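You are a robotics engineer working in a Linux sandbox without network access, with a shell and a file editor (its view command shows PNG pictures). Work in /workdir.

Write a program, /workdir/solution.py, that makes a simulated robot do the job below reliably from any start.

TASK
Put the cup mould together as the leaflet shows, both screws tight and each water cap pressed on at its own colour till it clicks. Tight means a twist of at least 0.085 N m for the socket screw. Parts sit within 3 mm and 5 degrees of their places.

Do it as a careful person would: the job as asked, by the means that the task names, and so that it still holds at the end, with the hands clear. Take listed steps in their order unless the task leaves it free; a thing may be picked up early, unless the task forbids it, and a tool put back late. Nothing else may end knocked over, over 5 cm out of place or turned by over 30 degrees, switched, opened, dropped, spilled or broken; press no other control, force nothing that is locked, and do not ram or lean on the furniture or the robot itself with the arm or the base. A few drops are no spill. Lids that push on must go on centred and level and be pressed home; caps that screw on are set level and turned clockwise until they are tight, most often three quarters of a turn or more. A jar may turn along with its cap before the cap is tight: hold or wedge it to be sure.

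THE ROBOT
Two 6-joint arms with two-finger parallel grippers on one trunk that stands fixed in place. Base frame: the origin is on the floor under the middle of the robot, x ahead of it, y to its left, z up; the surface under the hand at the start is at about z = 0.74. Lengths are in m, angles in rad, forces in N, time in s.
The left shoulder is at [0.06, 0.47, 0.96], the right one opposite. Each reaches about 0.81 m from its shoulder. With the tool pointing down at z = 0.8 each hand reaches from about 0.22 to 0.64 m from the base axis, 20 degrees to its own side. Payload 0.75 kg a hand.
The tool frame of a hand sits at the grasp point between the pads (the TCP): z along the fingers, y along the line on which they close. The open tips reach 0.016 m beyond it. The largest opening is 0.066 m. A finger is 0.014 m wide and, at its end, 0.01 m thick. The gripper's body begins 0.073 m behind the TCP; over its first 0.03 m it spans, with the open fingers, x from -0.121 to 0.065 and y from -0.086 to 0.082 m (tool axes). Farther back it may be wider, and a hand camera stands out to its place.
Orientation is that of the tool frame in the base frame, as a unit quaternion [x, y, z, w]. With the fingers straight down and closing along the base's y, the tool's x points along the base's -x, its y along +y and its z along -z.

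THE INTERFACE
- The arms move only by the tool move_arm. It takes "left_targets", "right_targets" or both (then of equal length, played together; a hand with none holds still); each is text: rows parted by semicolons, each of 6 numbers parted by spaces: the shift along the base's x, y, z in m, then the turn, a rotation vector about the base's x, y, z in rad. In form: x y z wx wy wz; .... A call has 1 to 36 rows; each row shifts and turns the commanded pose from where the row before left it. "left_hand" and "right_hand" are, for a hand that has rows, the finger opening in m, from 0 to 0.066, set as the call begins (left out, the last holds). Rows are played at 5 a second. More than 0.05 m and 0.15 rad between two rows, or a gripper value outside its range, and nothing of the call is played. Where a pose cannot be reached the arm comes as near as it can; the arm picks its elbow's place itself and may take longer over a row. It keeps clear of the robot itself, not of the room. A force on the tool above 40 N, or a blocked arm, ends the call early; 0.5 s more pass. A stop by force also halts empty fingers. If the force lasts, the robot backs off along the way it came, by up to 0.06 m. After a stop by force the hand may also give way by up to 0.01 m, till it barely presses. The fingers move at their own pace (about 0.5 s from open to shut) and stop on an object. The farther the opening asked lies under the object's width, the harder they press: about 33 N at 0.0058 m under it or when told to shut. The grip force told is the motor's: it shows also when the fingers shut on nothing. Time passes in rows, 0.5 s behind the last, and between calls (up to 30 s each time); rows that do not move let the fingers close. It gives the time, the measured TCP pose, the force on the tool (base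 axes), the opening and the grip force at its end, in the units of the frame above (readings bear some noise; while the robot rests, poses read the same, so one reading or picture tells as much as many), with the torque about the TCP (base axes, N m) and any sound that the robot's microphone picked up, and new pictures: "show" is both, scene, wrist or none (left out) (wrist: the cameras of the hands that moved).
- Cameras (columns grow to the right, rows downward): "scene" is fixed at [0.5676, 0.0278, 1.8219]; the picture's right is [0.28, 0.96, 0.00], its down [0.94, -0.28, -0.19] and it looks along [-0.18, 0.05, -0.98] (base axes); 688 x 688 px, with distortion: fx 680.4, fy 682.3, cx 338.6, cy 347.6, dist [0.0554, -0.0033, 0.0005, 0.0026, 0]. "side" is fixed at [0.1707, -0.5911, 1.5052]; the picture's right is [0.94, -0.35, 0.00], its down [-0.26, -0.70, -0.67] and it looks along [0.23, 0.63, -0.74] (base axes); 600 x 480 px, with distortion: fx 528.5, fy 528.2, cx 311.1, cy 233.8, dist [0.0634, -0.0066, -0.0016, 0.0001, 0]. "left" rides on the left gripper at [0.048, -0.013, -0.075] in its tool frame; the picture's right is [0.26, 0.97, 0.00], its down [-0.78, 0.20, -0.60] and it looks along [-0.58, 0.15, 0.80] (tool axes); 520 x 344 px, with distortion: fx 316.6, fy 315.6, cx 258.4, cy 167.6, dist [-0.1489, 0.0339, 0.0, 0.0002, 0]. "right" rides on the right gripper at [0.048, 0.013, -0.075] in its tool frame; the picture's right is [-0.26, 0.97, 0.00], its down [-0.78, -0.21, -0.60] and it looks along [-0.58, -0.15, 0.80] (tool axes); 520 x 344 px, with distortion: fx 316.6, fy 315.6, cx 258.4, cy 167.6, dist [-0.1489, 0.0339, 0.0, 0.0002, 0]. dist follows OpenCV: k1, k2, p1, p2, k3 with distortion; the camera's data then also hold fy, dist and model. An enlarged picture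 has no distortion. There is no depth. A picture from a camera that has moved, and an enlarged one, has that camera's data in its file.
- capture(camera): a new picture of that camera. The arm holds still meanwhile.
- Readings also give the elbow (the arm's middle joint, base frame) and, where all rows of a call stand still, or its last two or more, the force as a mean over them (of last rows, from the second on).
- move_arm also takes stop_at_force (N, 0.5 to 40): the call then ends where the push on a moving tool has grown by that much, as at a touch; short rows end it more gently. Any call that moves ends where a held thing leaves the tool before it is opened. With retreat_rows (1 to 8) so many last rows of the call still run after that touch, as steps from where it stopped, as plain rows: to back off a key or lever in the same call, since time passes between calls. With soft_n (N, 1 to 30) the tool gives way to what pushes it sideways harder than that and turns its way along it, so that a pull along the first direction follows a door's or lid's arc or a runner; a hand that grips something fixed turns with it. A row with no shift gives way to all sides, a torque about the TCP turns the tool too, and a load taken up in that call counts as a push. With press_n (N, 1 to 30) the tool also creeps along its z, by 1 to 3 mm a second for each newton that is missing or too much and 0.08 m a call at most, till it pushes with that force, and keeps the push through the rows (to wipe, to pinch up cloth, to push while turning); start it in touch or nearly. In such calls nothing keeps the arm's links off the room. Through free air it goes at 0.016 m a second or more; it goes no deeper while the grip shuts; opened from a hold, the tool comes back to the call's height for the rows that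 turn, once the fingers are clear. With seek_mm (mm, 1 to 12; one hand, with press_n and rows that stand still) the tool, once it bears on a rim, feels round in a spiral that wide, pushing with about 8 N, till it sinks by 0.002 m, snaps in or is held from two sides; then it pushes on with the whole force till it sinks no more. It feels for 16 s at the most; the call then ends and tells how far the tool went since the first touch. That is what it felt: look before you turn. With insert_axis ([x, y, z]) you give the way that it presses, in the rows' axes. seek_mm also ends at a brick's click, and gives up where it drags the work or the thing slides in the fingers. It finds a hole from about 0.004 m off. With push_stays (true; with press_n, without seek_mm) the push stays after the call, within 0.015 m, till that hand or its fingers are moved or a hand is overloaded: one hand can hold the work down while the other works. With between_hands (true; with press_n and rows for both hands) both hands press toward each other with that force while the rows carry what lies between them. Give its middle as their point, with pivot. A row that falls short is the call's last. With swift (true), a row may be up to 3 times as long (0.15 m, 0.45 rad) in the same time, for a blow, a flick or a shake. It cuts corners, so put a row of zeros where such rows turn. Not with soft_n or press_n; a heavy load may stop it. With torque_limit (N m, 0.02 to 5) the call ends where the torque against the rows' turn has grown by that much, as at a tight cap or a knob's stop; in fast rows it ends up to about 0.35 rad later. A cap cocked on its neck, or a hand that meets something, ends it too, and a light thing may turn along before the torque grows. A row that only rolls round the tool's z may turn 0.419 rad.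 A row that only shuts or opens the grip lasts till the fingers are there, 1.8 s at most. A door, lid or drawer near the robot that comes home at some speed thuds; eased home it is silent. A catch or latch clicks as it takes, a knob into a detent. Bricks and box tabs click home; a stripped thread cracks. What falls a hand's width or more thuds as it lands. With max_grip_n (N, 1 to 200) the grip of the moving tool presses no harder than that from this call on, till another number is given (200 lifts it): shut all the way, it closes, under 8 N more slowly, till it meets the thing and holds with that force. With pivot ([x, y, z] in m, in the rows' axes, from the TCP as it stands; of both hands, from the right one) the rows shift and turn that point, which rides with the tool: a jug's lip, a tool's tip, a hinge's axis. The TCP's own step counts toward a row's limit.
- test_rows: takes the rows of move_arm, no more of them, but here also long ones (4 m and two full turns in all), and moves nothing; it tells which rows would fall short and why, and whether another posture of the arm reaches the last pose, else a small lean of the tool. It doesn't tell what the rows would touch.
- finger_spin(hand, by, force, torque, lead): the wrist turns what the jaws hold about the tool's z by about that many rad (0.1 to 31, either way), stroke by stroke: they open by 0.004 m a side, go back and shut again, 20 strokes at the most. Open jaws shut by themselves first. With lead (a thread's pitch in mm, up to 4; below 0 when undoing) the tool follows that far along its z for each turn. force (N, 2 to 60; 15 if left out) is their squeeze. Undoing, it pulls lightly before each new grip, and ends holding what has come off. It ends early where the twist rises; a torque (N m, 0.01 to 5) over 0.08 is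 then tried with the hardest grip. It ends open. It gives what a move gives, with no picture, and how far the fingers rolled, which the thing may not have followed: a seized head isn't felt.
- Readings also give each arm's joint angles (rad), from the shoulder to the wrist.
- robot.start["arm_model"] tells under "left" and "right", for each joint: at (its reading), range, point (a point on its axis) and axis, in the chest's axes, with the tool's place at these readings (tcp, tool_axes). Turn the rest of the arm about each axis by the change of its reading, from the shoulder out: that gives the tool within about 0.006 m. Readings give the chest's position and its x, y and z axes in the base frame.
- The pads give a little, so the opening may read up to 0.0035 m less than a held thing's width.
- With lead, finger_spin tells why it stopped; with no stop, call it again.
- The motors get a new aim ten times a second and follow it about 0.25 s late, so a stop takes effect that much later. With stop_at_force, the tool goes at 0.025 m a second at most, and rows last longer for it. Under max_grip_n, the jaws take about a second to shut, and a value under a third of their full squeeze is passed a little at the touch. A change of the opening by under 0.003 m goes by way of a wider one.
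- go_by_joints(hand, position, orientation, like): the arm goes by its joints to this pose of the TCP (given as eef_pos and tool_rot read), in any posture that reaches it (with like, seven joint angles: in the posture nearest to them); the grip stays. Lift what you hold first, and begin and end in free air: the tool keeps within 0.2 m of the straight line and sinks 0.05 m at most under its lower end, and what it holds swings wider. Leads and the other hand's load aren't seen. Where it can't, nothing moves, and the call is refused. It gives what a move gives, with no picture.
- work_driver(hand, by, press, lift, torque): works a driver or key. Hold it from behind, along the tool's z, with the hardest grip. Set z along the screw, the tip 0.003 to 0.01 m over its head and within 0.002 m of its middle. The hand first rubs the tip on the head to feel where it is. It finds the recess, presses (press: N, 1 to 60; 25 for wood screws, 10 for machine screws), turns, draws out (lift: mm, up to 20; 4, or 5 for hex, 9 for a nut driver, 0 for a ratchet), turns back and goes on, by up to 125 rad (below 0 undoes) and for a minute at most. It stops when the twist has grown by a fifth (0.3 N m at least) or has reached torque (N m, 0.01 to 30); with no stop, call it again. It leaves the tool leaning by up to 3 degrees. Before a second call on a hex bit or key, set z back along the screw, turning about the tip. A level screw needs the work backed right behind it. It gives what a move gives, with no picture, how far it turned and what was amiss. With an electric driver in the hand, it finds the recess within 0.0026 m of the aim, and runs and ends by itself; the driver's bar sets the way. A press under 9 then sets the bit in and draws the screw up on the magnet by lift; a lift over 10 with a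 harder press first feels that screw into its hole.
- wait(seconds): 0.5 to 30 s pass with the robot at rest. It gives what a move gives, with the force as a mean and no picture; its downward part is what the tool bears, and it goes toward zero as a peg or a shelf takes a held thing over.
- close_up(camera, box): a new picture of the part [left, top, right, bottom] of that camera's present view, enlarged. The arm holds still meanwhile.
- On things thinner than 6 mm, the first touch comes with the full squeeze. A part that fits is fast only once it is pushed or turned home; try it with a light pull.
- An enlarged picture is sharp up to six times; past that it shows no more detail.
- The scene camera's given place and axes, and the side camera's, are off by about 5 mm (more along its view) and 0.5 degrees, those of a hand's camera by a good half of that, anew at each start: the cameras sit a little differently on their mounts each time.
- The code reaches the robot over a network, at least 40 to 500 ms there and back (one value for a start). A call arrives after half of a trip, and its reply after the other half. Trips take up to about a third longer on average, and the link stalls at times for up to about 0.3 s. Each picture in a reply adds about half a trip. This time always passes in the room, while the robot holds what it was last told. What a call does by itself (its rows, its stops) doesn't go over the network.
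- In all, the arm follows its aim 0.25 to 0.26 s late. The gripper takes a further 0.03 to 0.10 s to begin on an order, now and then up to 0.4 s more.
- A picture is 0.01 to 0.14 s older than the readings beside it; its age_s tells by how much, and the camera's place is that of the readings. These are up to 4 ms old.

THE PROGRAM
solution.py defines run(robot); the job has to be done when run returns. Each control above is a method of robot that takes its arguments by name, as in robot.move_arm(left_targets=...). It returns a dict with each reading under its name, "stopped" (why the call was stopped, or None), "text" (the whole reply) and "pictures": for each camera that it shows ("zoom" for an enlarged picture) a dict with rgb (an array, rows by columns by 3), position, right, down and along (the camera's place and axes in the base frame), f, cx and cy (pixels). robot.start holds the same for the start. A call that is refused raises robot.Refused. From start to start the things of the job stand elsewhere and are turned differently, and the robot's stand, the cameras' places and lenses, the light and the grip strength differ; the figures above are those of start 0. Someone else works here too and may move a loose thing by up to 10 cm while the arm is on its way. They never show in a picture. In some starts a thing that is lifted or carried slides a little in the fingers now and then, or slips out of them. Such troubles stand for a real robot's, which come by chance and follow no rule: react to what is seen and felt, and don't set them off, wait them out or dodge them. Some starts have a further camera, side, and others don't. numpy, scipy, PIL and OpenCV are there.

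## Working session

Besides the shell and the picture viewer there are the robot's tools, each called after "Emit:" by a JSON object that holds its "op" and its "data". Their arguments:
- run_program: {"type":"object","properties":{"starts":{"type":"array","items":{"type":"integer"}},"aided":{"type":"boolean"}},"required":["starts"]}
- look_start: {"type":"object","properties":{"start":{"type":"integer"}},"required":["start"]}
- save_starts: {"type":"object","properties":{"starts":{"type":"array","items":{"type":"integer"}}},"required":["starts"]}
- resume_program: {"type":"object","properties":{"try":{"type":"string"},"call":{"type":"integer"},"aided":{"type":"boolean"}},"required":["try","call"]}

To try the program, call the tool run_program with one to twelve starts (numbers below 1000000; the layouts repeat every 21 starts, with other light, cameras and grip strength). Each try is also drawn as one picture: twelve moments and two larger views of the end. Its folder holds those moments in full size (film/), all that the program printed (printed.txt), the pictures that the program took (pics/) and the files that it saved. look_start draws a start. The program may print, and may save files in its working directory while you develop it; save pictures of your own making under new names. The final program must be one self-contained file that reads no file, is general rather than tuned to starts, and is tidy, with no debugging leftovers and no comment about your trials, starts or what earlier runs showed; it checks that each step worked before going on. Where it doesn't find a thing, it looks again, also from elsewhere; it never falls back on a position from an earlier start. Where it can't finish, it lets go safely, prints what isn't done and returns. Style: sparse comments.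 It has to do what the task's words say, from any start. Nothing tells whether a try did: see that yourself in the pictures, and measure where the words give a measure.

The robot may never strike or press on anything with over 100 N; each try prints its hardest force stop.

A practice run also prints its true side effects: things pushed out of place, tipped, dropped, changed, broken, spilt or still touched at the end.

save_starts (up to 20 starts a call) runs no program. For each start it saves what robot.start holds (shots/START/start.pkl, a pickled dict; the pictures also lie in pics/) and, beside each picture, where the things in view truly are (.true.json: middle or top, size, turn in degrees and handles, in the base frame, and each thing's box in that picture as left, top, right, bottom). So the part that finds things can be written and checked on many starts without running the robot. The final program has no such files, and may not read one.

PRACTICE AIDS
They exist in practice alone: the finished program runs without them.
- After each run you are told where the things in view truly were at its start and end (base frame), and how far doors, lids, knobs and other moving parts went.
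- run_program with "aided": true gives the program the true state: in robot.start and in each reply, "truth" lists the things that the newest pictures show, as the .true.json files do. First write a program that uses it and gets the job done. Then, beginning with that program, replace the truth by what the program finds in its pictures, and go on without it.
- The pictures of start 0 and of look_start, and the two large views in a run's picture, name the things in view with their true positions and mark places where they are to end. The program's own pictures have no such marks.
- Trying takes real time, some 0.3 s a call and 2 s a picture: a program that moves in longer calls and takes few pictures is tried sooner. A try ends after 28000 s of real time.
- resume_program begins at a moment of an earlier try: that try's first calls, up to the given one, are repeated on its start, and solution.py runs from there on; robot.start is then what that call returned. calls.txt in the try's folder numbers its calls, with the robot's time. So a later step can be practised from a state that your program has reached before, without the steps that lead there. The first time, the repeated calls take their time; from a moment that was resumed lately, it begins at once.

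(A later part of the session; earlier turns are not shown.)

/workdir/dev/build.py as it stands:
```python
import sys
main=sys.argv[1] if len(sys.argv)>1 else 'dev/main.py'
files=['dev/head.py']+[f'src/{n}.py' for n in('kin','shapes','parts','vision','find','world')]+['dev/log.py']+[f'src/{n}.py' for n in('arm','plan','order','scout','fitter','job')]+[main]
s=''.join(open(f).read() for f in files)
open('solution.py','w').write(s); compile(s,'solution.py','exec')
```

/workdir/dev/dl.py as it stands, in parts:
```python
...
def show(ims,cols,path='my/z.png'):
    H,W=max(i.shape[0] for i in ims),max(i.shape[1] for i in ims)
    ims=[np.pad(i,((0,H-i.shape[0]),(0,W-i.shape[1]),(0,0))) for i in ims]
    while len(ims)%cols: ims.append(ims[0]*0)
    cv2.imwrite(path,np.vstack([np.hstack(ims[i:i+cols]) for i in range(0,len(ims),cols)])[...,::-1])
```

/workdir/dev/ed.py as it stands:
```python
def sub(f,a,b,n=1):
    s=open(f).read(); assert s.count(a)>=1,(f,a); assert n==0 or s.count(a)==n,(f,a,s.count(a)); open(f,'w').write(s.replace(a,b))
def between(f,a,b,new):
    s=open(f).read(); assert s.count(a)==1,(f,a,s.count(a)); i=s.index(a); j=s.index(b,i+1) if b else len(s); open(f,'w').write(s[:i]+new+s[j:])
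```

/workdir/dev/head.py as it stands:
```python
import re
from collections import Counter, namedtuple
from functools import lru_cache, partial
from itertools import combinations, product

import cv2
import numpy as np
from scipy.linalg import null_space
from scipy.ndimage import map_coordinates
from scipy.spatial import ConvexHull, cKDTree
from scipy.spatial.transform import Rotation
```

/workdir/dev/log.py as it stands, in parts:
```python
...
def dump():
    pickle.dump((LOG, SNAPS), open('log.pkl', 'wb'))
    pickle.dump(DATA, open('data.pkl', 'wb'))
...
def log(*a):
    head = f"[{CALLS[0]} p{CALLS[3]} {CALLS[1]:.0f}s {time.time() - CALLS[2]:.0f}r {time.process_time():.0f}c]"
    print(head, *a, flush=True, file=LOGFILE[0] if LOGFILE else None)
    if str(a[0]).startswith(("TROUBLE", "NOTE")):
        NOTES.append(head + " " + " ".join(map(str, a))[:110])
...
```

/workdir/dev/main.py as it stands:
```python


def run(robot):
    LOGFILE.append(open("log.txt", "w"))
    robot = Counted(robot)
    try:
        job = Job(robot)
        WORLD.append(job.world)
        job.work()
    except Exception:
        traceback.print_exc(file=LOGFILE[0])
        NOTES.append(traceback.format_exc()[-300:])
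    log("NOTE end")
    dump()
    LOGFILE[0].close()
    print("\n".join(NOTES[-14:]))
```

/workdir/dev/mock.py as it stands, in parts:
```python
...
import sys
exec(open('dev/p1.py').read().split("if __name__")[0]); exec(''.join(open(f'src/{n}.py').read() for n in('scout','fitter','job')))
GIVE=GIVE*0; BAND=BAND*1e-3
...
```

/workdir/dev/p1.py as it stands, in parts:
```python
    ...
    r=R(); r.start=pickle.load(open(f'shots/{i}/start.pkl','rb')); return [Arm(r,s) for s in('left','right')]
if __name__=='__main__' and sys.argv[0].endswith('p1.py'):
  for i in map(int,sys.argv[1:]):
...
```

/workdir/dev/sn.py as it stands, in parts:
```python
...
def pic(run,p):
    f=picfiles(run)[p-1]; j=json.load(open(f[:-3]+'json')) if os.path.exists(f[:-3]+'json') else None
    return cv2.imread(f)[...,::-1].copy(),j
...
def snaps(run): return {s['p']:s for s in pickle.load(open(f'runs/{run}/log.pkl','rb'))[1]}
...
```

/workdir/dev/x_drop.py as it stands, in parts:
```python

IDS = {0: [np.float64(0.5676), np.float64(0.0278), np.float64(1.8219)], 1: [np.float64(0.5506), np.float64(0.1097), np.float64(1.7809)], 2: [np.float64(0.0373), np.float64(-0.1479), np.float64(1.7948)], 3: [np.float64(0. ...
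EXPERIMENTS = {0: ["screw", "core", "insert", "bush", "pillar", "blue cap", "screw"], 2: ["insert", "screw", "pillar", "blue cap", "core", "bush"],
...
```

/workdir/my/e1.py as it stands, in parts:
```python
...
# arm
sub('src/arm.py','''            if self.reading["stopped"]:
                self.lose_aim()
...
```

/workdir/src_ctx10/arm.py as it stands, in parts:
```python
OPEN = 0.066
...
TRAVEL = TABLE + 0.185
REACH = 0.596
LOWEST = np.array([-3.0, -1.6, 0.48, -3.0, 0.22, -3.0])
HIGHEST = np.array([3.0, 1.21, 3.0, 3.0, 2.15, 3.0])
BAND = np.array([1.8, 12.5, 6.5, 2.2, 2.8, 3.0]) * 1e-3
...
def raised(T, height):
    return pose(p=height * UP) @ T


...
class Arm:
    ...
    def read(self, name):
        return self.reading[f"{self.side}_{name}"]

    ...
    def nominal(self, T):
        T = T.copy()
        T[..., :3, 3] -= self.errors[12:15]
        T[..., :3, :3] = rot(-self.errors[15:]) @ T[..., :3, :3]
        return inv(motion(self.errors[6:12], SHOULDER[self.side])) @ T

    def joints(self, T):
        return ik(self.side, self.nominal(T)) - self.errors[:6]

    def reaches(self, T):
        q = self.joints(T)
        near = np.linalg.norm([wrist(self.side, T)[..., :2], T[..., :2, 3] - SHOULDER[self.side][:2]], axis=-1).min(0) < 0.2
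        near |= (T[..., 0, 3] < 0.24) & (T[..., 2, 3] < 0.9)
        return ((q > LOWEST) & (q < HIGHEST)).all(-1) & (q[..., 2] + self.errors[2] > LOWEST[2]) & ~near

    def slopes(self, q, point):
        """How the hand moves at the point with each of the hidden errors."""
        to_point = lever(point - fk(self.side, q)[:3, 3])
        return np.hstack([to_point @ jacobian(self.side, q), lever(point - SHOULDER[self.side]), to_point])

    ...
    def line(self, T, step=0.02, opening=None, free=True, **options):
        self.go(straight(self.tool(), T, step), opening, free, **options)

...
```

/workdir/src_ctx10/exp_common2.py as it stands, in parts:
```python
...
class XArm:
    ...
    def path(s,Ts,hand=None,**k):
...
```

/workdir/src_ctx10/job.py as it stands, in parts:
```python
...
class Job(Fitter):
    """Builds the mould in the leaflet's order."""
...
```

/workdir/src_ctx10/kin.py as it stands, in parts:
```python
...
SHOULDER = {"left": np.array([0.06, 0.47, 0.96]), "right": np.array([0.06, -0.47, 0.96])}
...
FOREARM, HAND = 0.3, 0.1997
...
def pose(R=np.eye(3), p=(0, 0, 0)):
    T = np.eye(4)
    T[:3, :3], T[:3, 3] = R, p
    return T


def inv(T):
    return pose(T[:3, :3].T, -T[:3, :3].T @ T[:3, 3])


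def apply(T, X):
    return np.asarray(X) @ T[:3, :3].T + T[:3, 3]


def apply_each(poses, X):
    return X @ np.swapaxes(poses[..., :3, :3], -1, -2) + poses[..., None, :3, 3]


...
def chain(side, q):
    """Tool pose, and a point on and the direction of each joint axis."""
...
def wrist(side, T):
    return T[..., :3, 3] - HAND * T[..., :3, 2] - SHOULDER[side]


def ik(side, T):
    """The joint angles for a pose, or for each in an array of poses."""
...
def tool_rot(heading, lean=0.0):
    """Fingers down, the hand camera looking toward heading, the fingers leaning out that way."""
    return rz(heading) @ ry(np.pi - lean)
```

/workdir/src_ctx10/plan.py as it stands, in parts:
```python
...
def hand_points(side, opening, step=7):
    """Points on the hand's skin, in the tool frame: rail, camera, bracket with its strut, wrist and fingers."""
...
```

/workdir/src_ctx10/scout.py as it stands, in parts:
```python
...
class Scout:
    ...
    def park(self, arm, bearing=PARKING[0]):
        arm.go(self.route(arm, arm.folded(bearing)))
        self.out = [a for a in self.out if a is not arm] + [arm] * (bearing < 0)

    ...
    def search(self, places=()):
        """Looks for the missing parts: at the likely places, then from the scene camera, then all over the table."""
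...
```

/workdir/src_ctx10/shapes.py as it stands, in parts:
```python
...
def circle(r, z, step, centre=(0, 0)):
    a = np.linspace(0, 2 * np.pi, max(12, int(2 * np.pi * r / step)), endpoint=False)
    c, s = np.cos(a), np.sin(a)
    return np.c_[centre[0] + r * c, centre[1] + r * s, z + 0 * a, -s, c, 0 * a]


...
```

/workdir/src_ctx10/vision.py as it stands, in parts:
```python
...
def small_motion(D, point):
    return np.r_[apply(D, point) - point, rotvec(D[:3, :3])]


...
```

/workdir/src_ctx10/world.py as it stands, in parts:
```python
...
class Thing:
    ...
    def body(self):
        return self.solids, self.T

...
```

```bash
cd /workdir && for r in 013_start6 015_start1 015_start6 018_start13 018_start5 018_start6 020_start13 020_start5 020_start6 021_start15 021_start5 022_start7 022_start2; do echo == $r; dev/L $r | grep -E "left the tool|found|^\[[^]]*\] (core|ring|pillar|stripper|cavity|insert|runner|screw|bush|collar|red cap|blue cap) (left|right)|TRUE" | grep -v TROUBLE | grep -B1 -A1 "left the tool" | grep -v "^--" | sed -E "s/np.float64//g; s/\[(array|\(\().*\)\] //; s/ p[0-9]+ [0-9]+s [0-9]+r( [0-9]+c)?//; s/: the held.*//" | cut -c1-130 | head -9; done; dev/L 022_start2 | grep -B12 -A3 "row 9 (right" | cut -c1-200 | head -20
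```

```text
== 013_start6
[85] ring right 22.0 [ 0.4868 -0.1966 0.74 ] [0.4678 0.0513 0.772 ] True
[96] TEXT | heard: thud | stopped in row 15 (right hand)
[109] ring left 29.0 [ 0.5568 -0.006 0.74 ] [0.4678 0.1113 0.772 ] True
[160] pillar left 15.0 [0.6049 0.1809 0.744 ] [0.4677 0.0093 0.752 ] True
[172] TEXT | stopped in row 11 (left hand)
[185] pillar left 15.0 [0.604 0.1816 0.744 ] [0.4678 0.1533 0.752 ] True
[383] runner left 0.0 [0.6034 0.3682 0.74 ] [0.4678 0.0813 0.81 ] True
[392] TEXT | heard: thud | stopped in row 15 (left hand)
[405] runner left 0.0 [0.593 0.3706 0.74 ] [0.4678 0.0813 0.81 ] True
== 015_start1
[166] pillar left 22.0 [0.5845 0.073 0.744 ] [0.4479 0.0449 0.752 ] True
[178] TEXT stopped in row 15 (left hand)
[182] pillar left 29.0 [0.5862 0.0724 0.744 ] [0.4479 0.0449 0.752 ] True
== 015_start6
[356] runner left 0.0 [0.6034 0.3682 0.74 ] [0.4678 0.0813 0.81 ] True
[366] TEXT stopped in row 17 (left hand)
[370] runner left 0.0 [0.6154 0.3636 0.74 ] [0.4678 0.0813 0.81 ] True
== 018_start13
[461] runner left 15.0 [0.6708 0.4725 0.74 ] [0.5032 0.1352 0.81 ] True
[470] TEXT stopped in row 13 (left hand)
[474] runner left 15.0 [0.6673 0.4697 0.74 ] [0.5032 0.1352 0.81 ] True
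== 018_start5
[229] stripper left 0.0 [0.4028 0.5451 0.74 ] [0.5246 0.1839 0.772 ] True
[237] TEXT stopped in row 16 (left hand)
[241] stripper left 0.0 [0.4022 0.5452 0.74 ] [0.5246 0.1839 0.772 ] True
== 018_start6
[159] pillar left 15.0 [0.6049 0.1809 0.744 ] [0.4677 0.0093 0.752 ] True
[172] TEXT stopped in row 15 (left hand)
[191] pillar left 15.0 [0.6053 0.1803 0.744 ] [0.4677 0.0093 0.752 ] True
== 020_start13
[216] pillar left 22.0 [0.64 0.19 0.744] [0.5034 0.2072 0.752 ] True
[228] TEXT stopped in row 14 (left hand)
== 020_start5
[314] insert left 36.0 [ 0.5088 -0.0975 0.74 ] [0.5245 0.1539 0.782 ] True
[323] TEXT stopped in row 14 (left hand)
[345] insert right 8.0 [ 0.58 -0.2401 0.74 ] [ 0.5 -0.08 0.74] False
== 020_start6
[274] stripper left 0.0 [0.3707 0.3721 0.74 ] [0.4678 0.0813 0.772 ] True
[282] TEXT stopped in row 9 (left hand)
[288] stripper left 8.0 [0.3703 0.3715 0.74 ] [0.4678 0.0813 0.772 ] True
[573] screw left 36.0 [0.6485 0.0647 0.74 ] [0.4847 0.0243 0.81 ] True
[652] TEXT stopped in row 3 (left hand)
[894] TEXT stopped in row 6 (left hand)
[983] TEXT stopped in row 7 (left hand)
== 021_start15
[34] core right 15.0 [ 0.4823 -0.3394 0.74 ] [0.4626 0.0083 0.752 ] True
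[95] TEXT stopped in row 8 (right hand)
[100] core right 8.0 [ 0.4405 -0.2824 0.74 ] [ 0.4625 -0.0517 0.752 ] True
[133] ring left 22.0 [ 0.2965 -0.1441 0.74 ] [0.4626 0.0083 0.772 ] True
[150] TEXT stopped in row 12 (left hand)
== 021_start5
[427] runner left 0.0 [0.6015 0.4988 0.74 ] [0.5246 0.1839 0.81 ] True
[437] TEXT heard: thud | stopped in row 11 (left hand)
[440] found runner 0.74 [0.6001 0.4144 0.74 ] [-0. 0. 1.]
[544] screw left 29.0 [ 0.5652 -0.0219 0.74 ] [0.5413 0.1268 0.81 ] True
[693] TEXT stopped in row 10 (left hand)
[1134] bush left 15.0 [0.477 0.0126 0.74 ] [0.5246 0.1839 0.8105] True
== 022_start7
[308] cavity left 15.0 [0.4497 0.2772 0.74 ] [ 0.4126 -0.0353 0.782 ] True
[322] TEXT stopped in row 15 (left hand)
[328] found cavity 0.71 [0.4478 0.2753 0.74 ] [-0. -0. 1.]
[577] screw right 15.0 [ 0.5703 -0.1223 0.74 ] [0.3959 0.0217 0.81 ] True
[758] TEXT stopped in row 2 (right hand)
[1033] bush right 8.0 [ 0.4203 -0.3354 0.74 ] [ 0.4126 -0.0353 0.8105] True
== 022_start2
[83] insert right 50.0 [ 0.4213 -0.3976 0.759 ] [ 0.26 -0.02 0.74] False
[94] TEXT heard: thud | stopped in row 28 (right hand)
[94] TRUE {'name': 'steel cavity insert', 'centre': [0.299, -0.175, 0.76], 'size': [0.038, 0.038, 0.04], 'yaw': 26.0, 'tilt': 0, '
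[504] TRUE {'name': 'copper core', 'centre': [0.486, -0.08, 0.767], 'size': [0.03, 0.03, 0.054], 'yaw': -149.0, 'tilt': 0, 'foot_t
[514] TEXT heard: thud | stopped in row 9 (right hand)
[529] found bush 0.74 [ 0.4056 -0.4907 0.7655] [ 0. -0. -1.]
[503 p204 1411s 1079r 272c] seen core 0.55 [-0.2 -1.1 -0. ]
[504 p204 1416s 1081r 272c] TRUE {'name': 'copper core', 'centre': [0.294, 0.057, 0.767], 'size': [0.03, 0.03, 0.054], 'yaw': -168.0, 'tilt': 0, 'foot_top_z': [0.74, 0.794]}
[504 p204 1416s 1081r 272c] TRUE {'name': 'copper core', 'centre': [0.486, -0.08, 0.767], 'size': [0.03, 0.03, 0.054], 'yaw': -149.0, 'tilt': 0, 'foot_top_z': [0.74, 0.794]}
[504 p204 1416s 1081r 272c] NOTE stands core 0
[506 p205 1424s 1084r 273c] locate 276 0.82 [ 0.5 -0.6 -0.9 -1. -1. -0.5] 3.6
[506 p205 1424s 1084r 273c] seen bush 0.55 [-0.2 0.6 0. ]
[508 p206 1426s 1085r 273c] locate 194 0.78 [-0. 1. -0.6 -2.9 -1.1 0.6] 3.5
[508 p206 1426s 1085r 273c] seen bush 0.51 [ 0.2 -0.7 -0. ]
[510 p206 1430s 1086r 273c] at grasp 1 [ 1. 0.2 0.4 2.9 -5.7 0.3]
[511 p206 1431s 1087r 273c] gripped 0.0229 24.6 [ 0. -0.3 0. 1.5 -3.1 -2.7]
[512 p206 1436s 1089r 273c] lifted 0.0229 [0.5, 1.1, -3.9]
[513 p207 1436s 1089r 273c] in hand 0.88 [-0.95 -0.12 -0.02] [ 0.01 0.42 -0. ]
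[514 p207 1439s 1090r 273c] TEXT heard: thud | stopped in row 9 (right hand): the held thing left the tool; the commanded pose is now the measured one
[514 p207 1439s 1090r 273c] TROUBLE the right arm was stopped: stopped in row 9 (right hand): the held thing left the tool; the commanded pose is now the measured one
[520 p208 1462s 1098r 274c] locate 661 0.84 [-0.1 -0.2 -0.2 -0.8 0.6 1.2] 3.7
[520 p208 1462s 1098r 274c] still there insert 0.58 1.0 [0.3 0.1]
[520 p208 1462s 1098r 274c] still there core 0.52 0.87 [ 1.2 -0.2]
```

```bash
cd /workdir && cat > dev/x_body.py <<'E'


def run(robot):
    rng = np.random.default_rng(int(robot.start["left_eef_pos"][0] * 1e5))
    job = Job(robot)
    for arm in job.arms:
        job.park(arm)
    out, t0 = [], time.time()
    while len(out) < 420 and time.time() - t0 < 200:
        arm = job.arms[rng.integers(2)]
        sign = np.sign(SHOULDER[arm.side][1])
        y, z = sign * rng.uniform(-0.15, 0.62), rng.choice([0.752, 0.77, 0.8, 0.85, 0.925])
        bearing = np.arctan2(y - SHOULDER[arm.side][1], 0.24)
        R = tool_rot(bearing + rng.uniform(-1.8, 1.8), rng.uniform(0, 1.15))
        xs = np.arange(0.45, 0.12, -0.01)
        poses = np.array([pose(R, (x, y, z)) for x in xs])
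        q = ik(arm.side, poses)
        ok = ((q > LOWEST) & (q < HIGHEST)).all(1)
        if ok.sum() < 8 or not ok[np.argmax(ok):].all():
            continue
        poses = poses[ok]
        here, rows = arm.aim, []
        for T in [raised(poses[0], 0.95 - z), *poses]:
            rows.append(" ".join(f"{v:.6f}" for v in small_motion(T @ inv(here), here[:3, 3])))
            here = T
        try:
            r = robot.test_rows(**{arm.side + "_targets": ";".join(rows)})
            out.append((arm.side, poses, r["text"]))
        except robot.Refused as e:
            print(e)
    pickle.dump(out, open("body.pkl", "wb"))
    print(len(out)); print(out[0][2][:900]); print(out[1][2][:900])
E
python3 dev/build.py dev/x_body.py
```

```text
(no output)
```

Emit:
{"op": "run_program", "data": {"starts": [0,7], "aided": true}}

```text
start 0: the program ran to its end; ended at 80 s after 423 calls; force stops 0; side effects: none; picture: runs/023_start0/film.png
truly, at the start (base frame, m): blue stripper plate middle [0.368, 0.351, 0.745], turned -122.0 degrees; thick cavity plate middle [0.489, 0.409, 0.754], turned 83.0 degrees; black runner plate middle [0.637, 0.32, 0.747], turned -10.0 degrees; guide pillar middle [0.597, 0.13, 0.779], turned -90.0 degrees; copper core middle [0.644, -0.021, 0.767], turned -69.0 degrees; brass stripper ring middle [0.417, -0.334, 0.745], turned -136.0 degrees; steel cavity insert middle [0.394, -0.19, 0.76], turned -135.0 degrees; guide pillar middle [0.597, 0.085, 0.779], turned -90.0 degrees; copper core middle [0.505, -0.291, 0.767], turned -154.0 degrees; brass stripper ring middle [0.35, -0.086, 0.745], turned -11.0 degrees; steel cavity insert middle [0.285, 0.012, 0.76], turned -11.0 degrees; sprue bush middle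 [0.436, 0.209, 0.753], turned 20.0 degrees; wide locating ring middle [0.363, 0.005, 0.746], turned 148.0 degrees; socket screw middle [0.578, 0.049, 0.752], turned -61.0 degrees; socket screw middle [0.55, 0.013, 0.752], turned -140.0 degrees; blue water cap middle [0.295, 0.174, 0.753], turned 72.0 degrees
truly, at the end (base frame, m): blue stripper plate middle [0.368, 0.351, 0.745], turned -122.0 degrees; thick cavity plate middle [0.489, 0.409, 0.754], turned 83.0 degrees; black runner plate middle [0.637, 0.32, 0.747], turned -10.0 degrees; guide pillar middle [0.597, 0.13, 0.779], turned -90.0 degrees; copper core middle [0.644, -0.021, 0.767], turned -69.0 degrees; brass stripper ring middle [0.417, -0.334, 0.745], turned -136.0 degrees; steel cavity insert middle [0.394, -0.19, 0.76], turned -135.0 degrees; guide pillar middle [0.597, 0.085, 0.779], turned -90.0 degrees; copper core middle [0.505, -0.291, 0.767], turned -154.0 degrees; brass stripper ring middle [0.35, -0.086, 0.745], turned -11.0 degrees; steel cavity insert middle [0.285, 0.012, 0.76], turned -11.0 degrees; sprue bush middle [0.436, 0.209, 0.753], turned 20.0 degrees; wide locating ring middle [0.363, 0.005, 0.746], turned 148.0 degrees; socket screw middle [0.578, 0.049, 0.752], turned -61.0 degrees; socket screw middle [0.55, 0.013, 0.752], turned -140.0 degrees; blue water cap middle [0.295, 0.174, 0.753], turned 72.0 degrees
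420
right hand would fall short: row 1, 2, 25, 26, 27, 28, 29, 30, 31, 32, 33 (row 1: the arm is stretched; short by 0.026 m and 0.035 rad; no clear posture reaches the last pose from here)
left hand would fall short: row 29, 30, 31, 32, 33, 34 (row 29: the arm would meet the robot's body; short by 0.006 m and 0.0 rad; no clear posture reaches the last pose from here)

start 7: the program ran to its end; ended at 66 s after 423 calls; force stops 0; side effects: none; picture: runs/023_start7/film.png
truly, at the start (base frame, m): blue stripper plate middle [0.312, 0.375, 0.745], turned -60.0 degrees; thick cavity plate middle [0.445, 0.293, 0.754], turned -89.0 degrees; black runner plate middle [0.578, 0.314, 0.747], turned -123.0 degrees; guide pillar middle [0.547, 0.08, 0.779], turned -90.0 degrees; copper core middle [0.361, -0.2, 0.767], turned 19.0 degrees; brass stripper ring middle [0.439, -0.19, 0.745], turned 107.0 degrees; steel cavity insert middle [0.487, -0.017, 0.76], turned -28.0 degrees; guide pillar middle [0.547, 0.035, 0.779], turned -90.0 degrees; copper core middle [0.547, -0.164, 0.767], turned -42.0 degrees; brass stripper ring middle [0.354, -0.313, 0.745], turned -166.0 degrees; steel cavity insert middle [0.597, -0.31, 0.76], turned 24.0 degrees; sprue bush middle [0.419, -0.32, 0.753], turned 161.0 degrees; wide locating ring middle [0.253, -0.083, 0.746], turned -116.0 degrees; socket screw middle [0.564, -0.105, 0.76], turned -104.0 degrees; socket screw middle [0.497, -0.207, 0.752], turned 126.0 degrees; blue water cap middle [0.342, 0.131, 0.753], turned 154.0 degrees
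truly, at the end (base frame, m): blue stripper plate middle [0.312, 0.375, 0.745], turned -60.0 degrees; thick cavity plate middle [0.445, 0.293, 0.754], turned -89.0 degrees; black runner plate middle [0.578, 0.314, 0.747], turned -123.0 degrees; guide pillar middle [0.547, 0.08, 0.779], turned -90.0 degrees; copper core middle [0.361, -0.2, 0.767], turned 19.0 degrees; brass stripper ring middle [0.439, -0.19, 0.745], turned 107.0 degrees; steel cavity insert middle [0.487, -0.017, 0.76], turned -28.0 degrees; guide pillar middle [0.547, 0.035, 0.779], turned -90.0 degrees; copper core middle [0.547, -0.164, 0.767], turned -42.0 degrees; brass stripper ring middle [0.354, -0.313, 0.745], turned -166.0 degrees; steel cavity insert middle [0.597, -0.31, 0.76], turned 24.0 degrees; sprue bush middle [0.419, -0.32, 0.753], turned 161.0 degrees; wide locating ring middle [0.253, -0.083, 0.746], turned -116.0 degrees; socket screw middle [0.564, -0.105, 0.76], turned -104.0 degrees; socket screw middle [0.497, -0.207, 0.752], turned 126.0 degrees; blue water cap middle [0.342, 0.131, 0.753], turned 154.0 degrees
420
left hand would fall short: row 23, 24, 25, 26, 27, 28, 29, 30, 31, 32, 33, 34 (row 23: the arm would meet the robot's body; short by 0.007 m and 0.0 rad; no clear posture reaches the last pose from here)
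every row is in reach
```

```bash
cd /workdir && export OMP_NUM_THREADS=1 OPENBLAS_NUM_THREADS=1 && cat > dev/b1.py <<'E'
exec(open('dev/p1.py').read().split("if __name__")[0])
import re
D=pickle.load(open('runs/023_start0/body.pkl','rb'))+pickle.load(open('runs/023_start7/body.pkl','rb'))
B=[];free=[];why=Counter()
for side,poses,text in D:
    m=re.search(r'short: row ([\d, ]+) \(row \d+: ([^;]*); short by ([\d.]+)',text)
    if not m: free.append((side,poses[-1])); why['ok']+=1; continue
    rows=[int(r) for r in m[1].split(',')]; why[m[2]]+=1
    if "body" in m[2] and rows[0]>2:
        T=poses[rows[0]-2].copy(); T[0,3]+=float(m[3]); B.append((side,T))
print(why,len(B))
pickle.dump((B,free),open('my/bodyB.pkl','wb'))
import matplotlib
E
python3 dev/b1.py 2>&1 | tail -3; cat > dev/b2.py <<'E'
exec(open('dev/p1.py').read().split("if __name__")[0])
B,free=pickle.load(open('my/bodyB.pkl','rb'))
img=np.full((700,1400,3),255,np.uint8)
for k,(name,f) in enumerate((('tcp',lambda s,T:T[:3,3]),('body',lambda s,T:apply(T,(0,0,-0.09))),('wrist',lambda s,T:apply(T,(0,0,-HAND))))):
    for L,col in ((B,(0,0,220)),(free,(0,160,0))):
        for s,T in L:
            p=f(s,T)
            cv2.circle(img,(int(k*460+20+p[0]*1000),int(340-(p[2]-0.73)*800)),2,col,-1)
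            cv2.circle(img,(int(k*460+20+p[0]*1000),int(690-(abs(p[1]))*480)),2,col,-1)
    for x in (0,.1,.2,.3,.4): cv2.line(img,(int(k*460+20+x*1000),0),(int(k*460+20+x*1000),700),(200,200,200))
    cv2.putText(img,name,(k*460+30,20),0,0.6,(0,0,0))
for z in (.8,.9,1.0,1.1): cv2.line(img,(0,int(340-(z-.73)*800)),(1400,int(340-(z-.73)*800)),(200,200,200))
cv2.imwrite('my/body.png',img)
E
python3 dev/b2.py
```

```text
  File "/workdir/dev/b1.py", line 13, in <module>
    import matplotlib
ModuleNotFoundError: No module named 'matplotlib'
```

View /workdir/my/body.png

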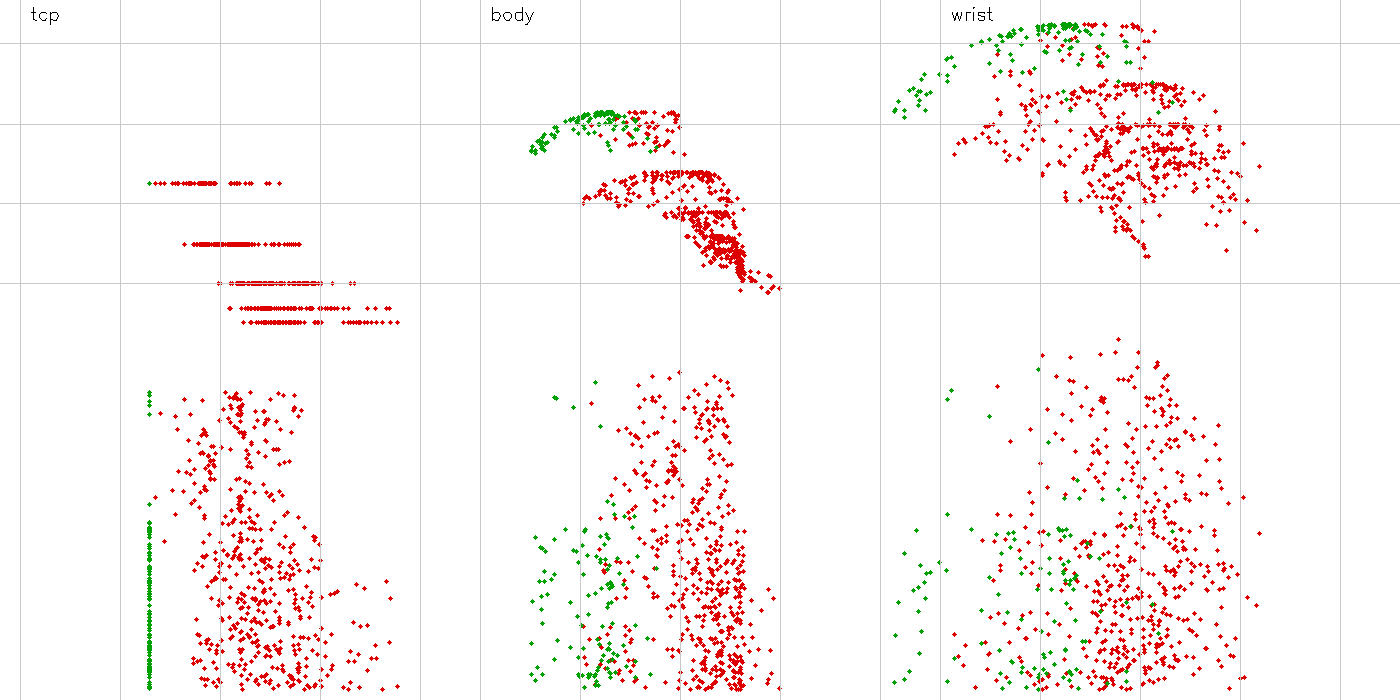

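```bash
cd /workdir && export OMP_NUM_THREADS=1 OPENBLAS_NUM_THREADS=1 && cat > dev/b3.py <<'E'
exec(open('dev/p1.py').read().split("if __name__")[0])
from scipy.optimize import least_squares
B,free=pickle.load(open('my/bodyB.pkl','rb'))
B=[(s,T) for s,T in B if T[2,3]<0.9 and abs(T[1,3])<0.36]
def pts(s,T):
    J=chain(s,ik(s,T))[1]
    return apply(T,hand_points(s,OPEN,14)),np.linspace(J[2],J[3],10)
PP=[pts(*b) for b in B]
def d(P,x0,z0):
    a,b=P[:,0]-x0,P[:,2]-z0
    return np.hypot(np.maximum(a,0),np.maximum(b,0))+np.minimum(np.maximum(a,b),0)
def res(p): return np.array([min(d(P,*p[:2]).min()-p[2],d(F,*p[:2]).min()-p[3]) for P,F in PP])
r=least_squares(res,[0.18,0.83,0.01,0.05],loss='soft_l1',f_scale=0.003); print(r.x, np.percentile(r.fun*1e3,[1,5,25,50,75,90,95,99]).round(1),len(B))
for k in np.argsort(-r.fun)[:25]:
    s,T=B[k]; P,F=PP[k]; h=np.arctan2(-T[0,1],T[1,1])
    print(s,T[:3,3].round(2),'head',round(np.degrees(h)),'lean',round(np.degrees(np.arccos(-T[2,2]))),round(r.fun[k]*1e3),apply(inv(T),P[d(P,*r.x[:2]).argmin()]).round(3), 'wrist',(wrist(s,T)).round(2))
E
python3 dev/b3.py
```

```text
[ 0.1944  0.8476 -0.0146  0.0134] [-13.6  -9.3  -3.3   0.3   2.6   5.6   6.3   8.9] 356
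right [ 0.23 -0.34  0.85] head -3 lean 42 26 [ 0.017 -0.052 -0.024] wrist [0.04 0.14 0.04]
right [ 0.25 -0.35  0.85] head -7 lean 50 14 [ 0.066  0.001 -0.074] wrist [0.04 0.14 0.02]
right [ 0.31 -0.2   0.77] head 4 lean 46 10 [ 0.036  0.033 -0.13 ] wrist [ 0.11  0.26 -0.05]
right [ 0.33 -0.06  0.8 ] head 7 lean 62 10 [ 0.036 -0.033 -0.156] wrist [ 0.1   0.39 -0.06]
right [ 0.21 -0.35  0.85] head -36 lean 49 8 [ 0.011 -0.04   0.004] wrist [0.03 0.2  0.02]
left [0.22 0.28 0.85] head -126 lean 8 8 [-0.003 -0.038  0.01 ] wrist [ 0.18 -0.17  0.09]
right [0.32 0.   0.77] head 11 lean 51 8 [ 0.036 -0.011 -0.156] wrist [ 0.11  0.45 -0.06]
right [ 0.22 -0.05  0.85] head 119 lean 2 7 [-0.003  0.038  0.01 ] wrist [0.16 0.41 0.09]
left [0.31 0.1  0.77] head -1 lean 46 7 [ 0.036 -0.033 -0.13 ] wrist [ 0.1  -0.37 -0.05]
right [ 0.22 -0.35  0.85] head 107 lean 13 7 [-0.001  0.036  0.015] wrist [0.18 0.08 0.08]
right [ 0.31 -0.03  0.77] head 30 lean 48 7 [ 0.021  0.084 -0.104] wrist [ 0.12  0.37 -0.06]
right [ 0.3 -0.1  0.8] head -30 lean 52 7 [ 0.023 -0.071 -0.094] wrist [ 0.1   0.44 -0.04]
left [0.31 0.2  0.77] head 24 lean 51 7 [ 0.036  0.011 -0.156] wrist [ 0.11 -0.33 -0.07]
right [ 0.23 -0.19  0.8 ] head 126 lean 16 7 [-0.014  0.052 -0.024] wrist [0.2  0.23 0.03]
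right [ 0.23 -0.14  0.8 ] head 115 lean 38 7 [-0.014  0.052 -0.024] wrist [ 0.22  0.22 -0.  ]
left [0.22 0.27 0.85] head -106 lean 19 6 [-0.001 -0.036  0.015] wrist [ 0.18 -0.14  0.08]
left [0.22 0.31 0.85] head -115 lean 43 6 [-0.001 -0.036  0.015] wrist [ 0.22 -0.04  0.04]
right [0.31 0.04 0.77] head 38 lean 51 6 [ 0.021  0.084 -0.104] wrist [ 0.13  0.42 -0.06]
right [ 0.24 -0.27  0.8 ] head -28 lean 20 6 [ 0.029 -0.039 -0.052] wrist [0.12 0.23 0.03]
right [ 0.25 -0.08  0.77] head -34 lean 10 6 [ 0.066  0.001 -0.074] wrist [0.16 0.41 0.01]
left [ 0.33 -0.08  0.8 ] head -18 lean 63 6 [ 0.036 -0.033 -0.156] wrist [ 0.1  -0.5  -0.07]
right [ 0.23 -0.11  0.8 ] head 119 lean 46 6 [-0.014  0.052 -0.024] wrist [ 0.24  0.23 -0.02]
right [ 0.22 -0.19  0.85] head 104 lean 15 6 [0.006 0.038 0.01 ] wrist [0.17 0.23 0.08]
left [0.22 0.2  0.85] head -102 lean 15 6 [ 0.006 -0.038  0.01 ] wrist [ 0.17 -0.22  0.08]
left [0.3  0.19 0.75] head -12 lean 39 6 [ 0.066 -0.025 -0.099] wrist [ 0.12 -0.25 -0.05]
```

```bash
cd /workdir && export OMP_NUM_THREADS=1 OPENBLAS_NUM_THREADS=1 && cat > dev/b4.py <<'E'
exec(open('dev/p1.py').read().split("if __name__")[0])
B,free=pickle.load(open('my/bodyB.pkl','rb'))
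def dist(s,T):
    P=apply(T,hand_points(s,OPEN,20))
    box=np.hypot(np.maximum(P[:,0]-0.17,0),np.maximum(P[:,2]-0.825,0)).min()
    own=np.hypot(*(P-SHOULDER[s])[:,:2].T).min()
    return box,own,P
r=np.array([dist(*b)[:2] for b in B]); print(len(hand_points('left',OPEN,20)),np.percentile(r[:,0],[5,25,50,75,80]))
k=r[:,0]>0.022
print(np.sort(r[k,1]).round(3))
for (s,T),x in zip(B,r):
    if x[0]>0.022 and x[1]>0.12:
        P=dist(s,T)[2]; j=P[:,0].argmin(); print(s,T[:3,3].round(2),x.round(3),P[j].round(2),(wrist(s,T)+SHOULDER[s]).round(2),ik(s,T).round(1))
E
python3 dev/b4.py | head -60
```

```text
352 [0.0011 0.0077 0.0124 0.0187 0.0203]
[0.007 0.014 0.02  0.025 0.027 0.028 0.028 0.028 0.028 0.029 0.031 0.033 0.035 0.036 0.038 0.041 0.042 0.043 0.043 0.043 0.044 0.045 0.045 0.045 0.045 0.046
 0.047 0.047 0.047 0.048 0.048 0.048 0.048 0.048 0.049 0.049 0.049 0.05  0.05  0.05  0.05  0.051 0.051 0.052 0.052 0.052 0.053 0.053 0.055 0.055 0.055 0.058
 0.059 0.059 0.061 0.061 0.067 0.069 0.07  0.071 0.071 0.072 0.079 0.084 0.084 0.084 0.084 0.086 0.086 0.087 0.087 0.087 0.087 0.088 0.089 0.09  0.093 0.095
 0.095 0.097 0.098 0.099 0.099 0.101 0.102 0.104 0.106 0.108 0.109 0.113 0.354]
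right [ 0.33 -0.06  0.8 ] [0.024 0.354] [ 0.11 -0.05  0.88] [ 0.16 -0.08  0.9 ] [ 1.3  0.7  1.9 -1.6  1.   2.5]
```

```bash
cd /workdir && export OMP_NUM_THREADS=1 OPENBLAS_NUM_THREADS=1 && python3 - <<'E'
import sys; sys.path.insert(0,'dev')
from ed import *
between('src/arm.py','    def reaches(self, T):','    def slopes','''    def meets_body(self, T):
        """Whether the hand comes near the robot's stand or the arm's own foot."""
        T, foot = self.nominal(T), SHOULDER[self.side]
        meets, near = np.array(np.linalg.norm(wrist(self.side, T)[..., :2], axis=-1) < 0.2), T[..., 0, 3] < 0.41
        x, y, z = np.moveaxis(apply_each(T[near], hand_points(self.side, OPEN, 30)).astype(np.float32), -1, 0)
        stand = np.hypot(np.maximum(x - STAND[0], 0), np.maximum(z - STAND[1], 0)) < 0.032
        meets[near] |= (stand | (np.hypot(x - foot[0], y - foot[1]) < 0.125)).any(-1)
        return meets

    def reaches(self, T):
        q = self.joints(T)
        fit = np.array(((q > LOWEST) & (q < HIGHEST)).all(-1) & (q[..., 2] + self.errors[2] > LOWEST[2]))
        fit[fit] = ~self.meets_body(T[fit])
        return fit

''')
sub('src/arm.py','REACH = 0.596\n','REACH = 0.596\nSTAND = (0.17, 0.825)\n')
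E
cat dev/p1.py | head -30; ls runs/022_start15/pics | sed -n 1,6p; ls runs/022_start15/pics | wc -l; cat dev/dl.py dev/sn.py
```

```text
exec(open('dev/geo.py').read())
import time
class R: pass
LEAF=pickle.load(open('my/leaf.pkl','rb'))
def mkworld(i):
    w=World(None); B=true_base(i); w.things=[Thing('base',B),Thing('rack',B@RACK_BEHIND),Thing('key',B@HOLDER_BESIDE@IN_HOLDER),Thing('holder',B@HOLDER_BESIDE),Thing('leaflet',LEAF[i][0] if i not in (4,11,13) else B@pose(p=(0,.27,0)))]
    w.things+=[Thing(k,T) for k,T in truth(i)]
    if i not in (4,11,13) and w.has_room('red cap',LEAF[i][1]): w.things.append(Thing('red cap',LEAF[i][1]))
    return w
def mkarms(i):
    r=R(); r.start=pickle.load(open(f'shots/{i}/start.pkl','rb')); return [Arm(r,s) for s in('left','right')]
if __name__=='__main__' and sys.argv[0].endswith('p1.py'):
  for i in map(int,sys.argv[1:]):
    arms=mkarms(i); w=mkworld(i); w.red_side=1; B=w.one('base').T; t0=time.time(); out=[]; P=Planner(w,arms)
    for stage,step in enumerate(STEPS):
        n=0
        while P.goals(step.kind) and P.waiting(step.kind) and n<6:
            n+=1
            try: m=P.next_move(stage)
            except Trouble as e:
                t=P.waiting(step.kind)[0]; out.append(f'FAIL {e} {(inv(B)@t.T)[:2,3]*1e3}'); t.T=P.goals(step.kind)[0]; t.placed=True; continue
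            p=m.plan
            if p.cost>14 or not m.final: out.append(f'{m.thing.kind}:{p.arm.side[0]}{np.degrees(p.hold.lean):.0f}/{p.take.cost:.0f}/{p.put.cost:.0f}'+(f'{p.take.way}' if p.take.way[1] else '')+(f'b{p.take.back}' if p.take.back>.06 else '')+('' if m.final else f'@{stage}{((inv(B)@m.thing.T)[:2,3]*1e3).round()}->{((inv(B)@m.goal)[:2,3]*1e3).round()}')+('WEB' if p.hold.cost>29 else ''))
            m.thing.T=m.goal; m.thing.placed=m.final
    print(i,B[:2,3].round(2),' '.join(out),round(time.time()-t0),flush=True)
000_left.json
000_left.png
000_right.json
000_right.png
000_scene.json
000_scene.png
1022
exec(open('dev/geo.py').read())
def unflat(x):
    if isinstance(x,dict) and 'jpg' in x: x=dict(x,rgb=cv2.imdecode(x['jpg'],1))
    if isinstance(x,dict) and 'rgb' in x:
        T=x['T']; v=View(dict(rgb=x['rgb'],f=x['f'][0],fy=x['f'][1],cx=x['c'][0],cy=x['c'][1],dist=x['dist'],right=T[:3,0],down=T[:3,1],along=T[:3,2],position=T[:3,3])); return v
    return x
def data(run): return [[unflat(x) for x in d] for d in pickle.load(open(f'runs/{run}/data.pkl','rb'))]
def show(ims,cols,path='my/z.png'):
    H,W=max(i.shape[0] for i in ims),max(i.shape[1] for i in ims)
    ims=[np.pad(i,((0,H-i.shape[0]),(0,W-i.shape[1]),(0,0))) for i in ims]
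    while len(ims)%cols: ims.append(ims[0]*0)
    cv2.imwrite(path,np.vstack([np.hstack(ims[i:i+cols]) for i in range(0,len(ims),cols)])[...,::-1])
exec(open('dev/dl.py').read())
def picfiles(run): return sorted((f for f in glob.glob(f'runs/{run}/pics/*.png') if '/000_' not in f),key=lambda f:int(f.split('/')[-1].split('_')[0]))
def pic(run,p):
    f=picfiles(run)[p-1]; j=json.load(open(f[:-3]+'json')) if os.path.exists(f[:-3]+'json') else None
    return cv2.imread(f)[...,::-1].copy(),j
import os
def snaps(run): return {s['p']:s for s in pickle.load(open(f'runs/{run}/log.pkl','rb'))[1]}
def snapview(run,p,S=None):
    s=(S or snaps(run))[p]; rgb,j=pic(run,p)
    v=View(dict(j,rgb=rgb)); v.T=s['tool']@s['mount']; v.q=s['q']; return v,s
def snapworld(s):
    w=World(None); w.things=[]
    for k,T,pl in s['things']:
        t=Thing(k,T.copy()); t.placed=pl; w.things.append(t)
    w.corrections=s['corrections']; return w
def sceneview(run,p,corr,white=None):
    rgb,j=pic(run,p); v=View(dict(j,rgb=rgb)); v.T=corr@v.T; v.white=table_colour(v) if white is None else white; return v
def snaparm(s):
    a=Arm.__new__(Arm); a.side=s['side']; a.errors=s['errors'].copy(); a.cov=s['cov'].copy(); a.mount=s['mount']; a.load=None
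    a.reading={a.side+'_joint angles':np.insert(s['q']*JOINT_SIGN[a.side],2,0),a.side+'_gripper_width':s['width']}; return a
def handview(run,p,S,w):
    v,s=snapview(run,p,S); a=snaparm(s); a.locate(v,w.bodies(w.one('leaflet')),doubt=0.001); v.white=table_colour(v,[a.own_fingers(),*w.bodies()]); return v,a
```

```bash
cd /workdir && export OMP_NUM_THREADS=1 OPENBLAS_NUM_THREADS=1 && cat > dev/v20.py <<'E'
exec(open('dev/sn.py').read())
run=sys.argv[1]; S=snaps(run); ims=[]
for p in map(int,sys.argv[2:]):
    rgb,_=pic(run,p); ims.append(cv2.resize(rgb,(520,344)))
show(ims,2)
E
python3 dev/v20.py 022_start15 142 143 153 157
python3 - <<'E'
import pickle,numpy as np
np.set_printoptions(precision=1,suppress=True,linewidth=200)
L,S=pickle.load(open('/workdir/runs/022_start15/log.pkl','rb'))
s=[x for x in S if x['p']==143][0]
i=[k for k,l in enumerate(L) if l[0]=='right' and np.abs(l[2]-s['q']).max()<1e-9][0]
for l in L[i:i+12]: print('want',(l[3]-l[2])*1e3,'got',(l[6]-l[2])*1e3,'band',l[7]*1e3)
for k,T,pl in s['things']:
    if k in('rack','screw','base'): print(k,T[:3,3]*1e3,np.degrees(np.arctan2(T[1,0],T[0,0])))
print(s['tool'].round(2)*100,s['width'])
E
(timeout 900 python3 dev/p1.py 0 1 2 3 4 5 6 7 8 9 > my/p1a.txt 2>&1 &) ; timeout 550 python3 dev/p1.py 10 11 12 13 14 15 16 17 18 19 > my/p1b.txt 2>&1; cat my/p1a.txt my/p1b.txt
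```

```text
want [-10.9  66.7 -80.7  -0.5  15.1  -9. ] got [-12.  68. -89.   4.  25. -10.] band [ 2.  17.2  9.7  2.4  3.5  3.3]
want [  0.    0.   16.1  -4.9 -23.2   1.2] got [  3.  -5.  14.  -9. -16.   8.] band [ 2.  17.2  9.2  2.5  3.1  3.3]
want [  0.    0.   13.5  -5.5 -15.9   0. ] got [  0.  -7.  14.  -5. -10.   5.] band [ 2.  17.2  9.4  2.5  3.3  2.9]
want [  0.    0.   13.9  -1.4 -17.2  -3.4] got [ 2.  0.  0. -2. -2.  0.] band [ 2.  17.2  9.4  2.5  3.4  2.9]
want [ -5.5   0.   12.1  11.8 -14.3 -13.2] got [  0. -11.  23.   2. -19.   0.] band [ 2.  17.2 10.   2.5  3.6  3. ]
want [ -6.    0.   12.1  10.  -14.  -14.2] got [-3.  0.  0.  9.  0. -7.] band [ 2.  17.2  9.6  3.   3.6  3.3]
want [  0.    0.   14.   -8.7 -15.2   1.2] got [  1.  -5.  12. -11. -11.   6.] band [ 2.  17.2 10.   3.   3.7  3.3]
want [ -4.2   0.   10.5  12.1 -11.7 -13.8] got [-1. -3.  9.  5. -7. -4.] band [ 2.  17.2 10.   2.9  3.7  3.1]
want [  0.    0.    9.7  -3.7 -11.1   0. ] got [ 1. -2.  3. -3. -3.  0.] band [ 2.  17.2 10.   3.1  3.7  3.4]
want [ -4.4   0.    9.   10.3 -10.6 -10.6] got [-1.  0. -2.  7.  1. -5.] band [ 2.  17.2 10.1  3.1  3.7  3.4]
want [  0.    0.   13.   -8.  -12.6   4.5] got [  1.  -7.  16.  -5. -13.   5.] band [ 2.  17.2 10.2  3.2  3.7  3.4]
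want [  14.  -181.4 -126.5   12.3  306.2  -36.7] got [   5. -192.  -98.   26.  272.  -58.] band [ 2.  17.2 10.2  3.3  3.7  3.4]
base [462.6 -21.7 740. ] -90.15679021056373
rack [599.7 -22.  740. ] -90.16791077777792
screw [445.7  35.4 810. ] 52.399469400823264
screw [578.6 -97.7 740. ] 6.617930876426088e-13
[[-97.  -0.  26.  57.]
 [ -0. 100.   0. -10.]
 [-26.   0. -97.  79.]
 [  0.   0.   0. 100.]] 0.0235
[0 p0 0s 4r 4c]    time for screw {7: inf, 6: inf, 5: inf, 4: 41, 3: 41, 2: 41, 1: 41, 0: 41}
0 [0.46 0.03] core:r46/3/6 screw:l29/6/1@4[-19. 118.]->[-210.   60.] insert:r15/0/9 insert:l8/0/9 22
1 [ 0.46 -0.02] insert:l22/0/9 insert:l29/1/9 16
2 [ 0.41 -0.07] insert:l36/0/9 insert:r0/0/9 19
3 [ 0.46 -0.02] ring:r54/9/6(0.005, 0.06) insert:r15/0/10 insert:r8/0/9 25
4 [ 0.46 -0.02] core:l41/16/6 insert:r8/0/9 insert:l15/0/9 28
[0 p0 0s 112r 109c]    time for runner {6: 31, 5: 61, 4: 61, 3: 61, 2: 61, 1: 61, 0: 61}
5 [0.51 0.18] insert:r22/0/0@5[424.  58.]->[ 120. -110.] insert:l0/0/9 insert:l41/0/10 runner:l22/0/1@6[-338.  193.]->[-300.   90.]WEB 26
6 [0.46 0.08] insert:l8/0/9 insert:l0/0/9 22
7 [ 0.41 -0.02] insert:l22/1/9 insert:r0/0/9 red cap:l50/2/9 21
[0 p0 0s 182r 178c]    time for ring {1: inf, 0: 35}
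[0 p0 0s 185r 181c]    time for screw {7: inf, 6: inf, 5: inf, 4: 39, 3: 38, 2: 34, 1: 34, 0: 34}
8 [0.51 0.03] ring:l29/4/1@0[-17.  81.]->[  70. -150.] screw:l36/2/1@0[33. 71.]->[ -30. -110.] insert:l22/1/9 insert:r22/0/10 19
[0 p0 0s 201r 197c]    time for stripper {3: 32, 2: 62, 1: 62, 0: 62}
10 [ 0.46 -0.12] stripper:l50/4/6 insert:r0/0/9 insert:r0/0/9 20
11 [0.46 0.08] insert:l41/1/10 insert:l0/0/9 screw:r54/7/8(0.005, 0.06) 19
12 [ 0.46 -0.02] insert:r22/0/9 insert:r8/0/9 15
13 [0.51 0.13] insert:l8/0/9 insert:l22/0/9 18
14 [ 0.46 -0.02] insert:r22/2/9 insert:l15/0/9 27
[0 p0 0s 100r 98c]    time for runner {6: 31, 5: 61, 4: 61, 3: 61, 2: 61, 1: 61, 0: 61}
15 [ 0.46 -0.02] insert:r8/0/9 insert:r22/0/9 runner:l15/0/1@6[-339.  211.]->[-380.  140.]WEB bush:r36/1/8 26
[0 p0 0s 130r 126c]    time for screw {7: inf, 6: inf, 5: inf, 4: inf, 3: inf, 2: inf, 1: inf, 0: inf}
16 [0.46 0.03] insert:l8/0/9 insert:r15/1/9 FAIL no way to reach the screw [  8. 158.] 24
17 [0.46 0.03] core:r41/5/5 insert:l15/0/9 insert:l41/0/10 bush:r29/4/7 20
18 [0.51 0.13] insert:r46/1/10 insert:l22/1/9 screw:l29/14/1 15
19 [0.46 0.03] insert:r29/1/9 insert:r15/0/9 19
```

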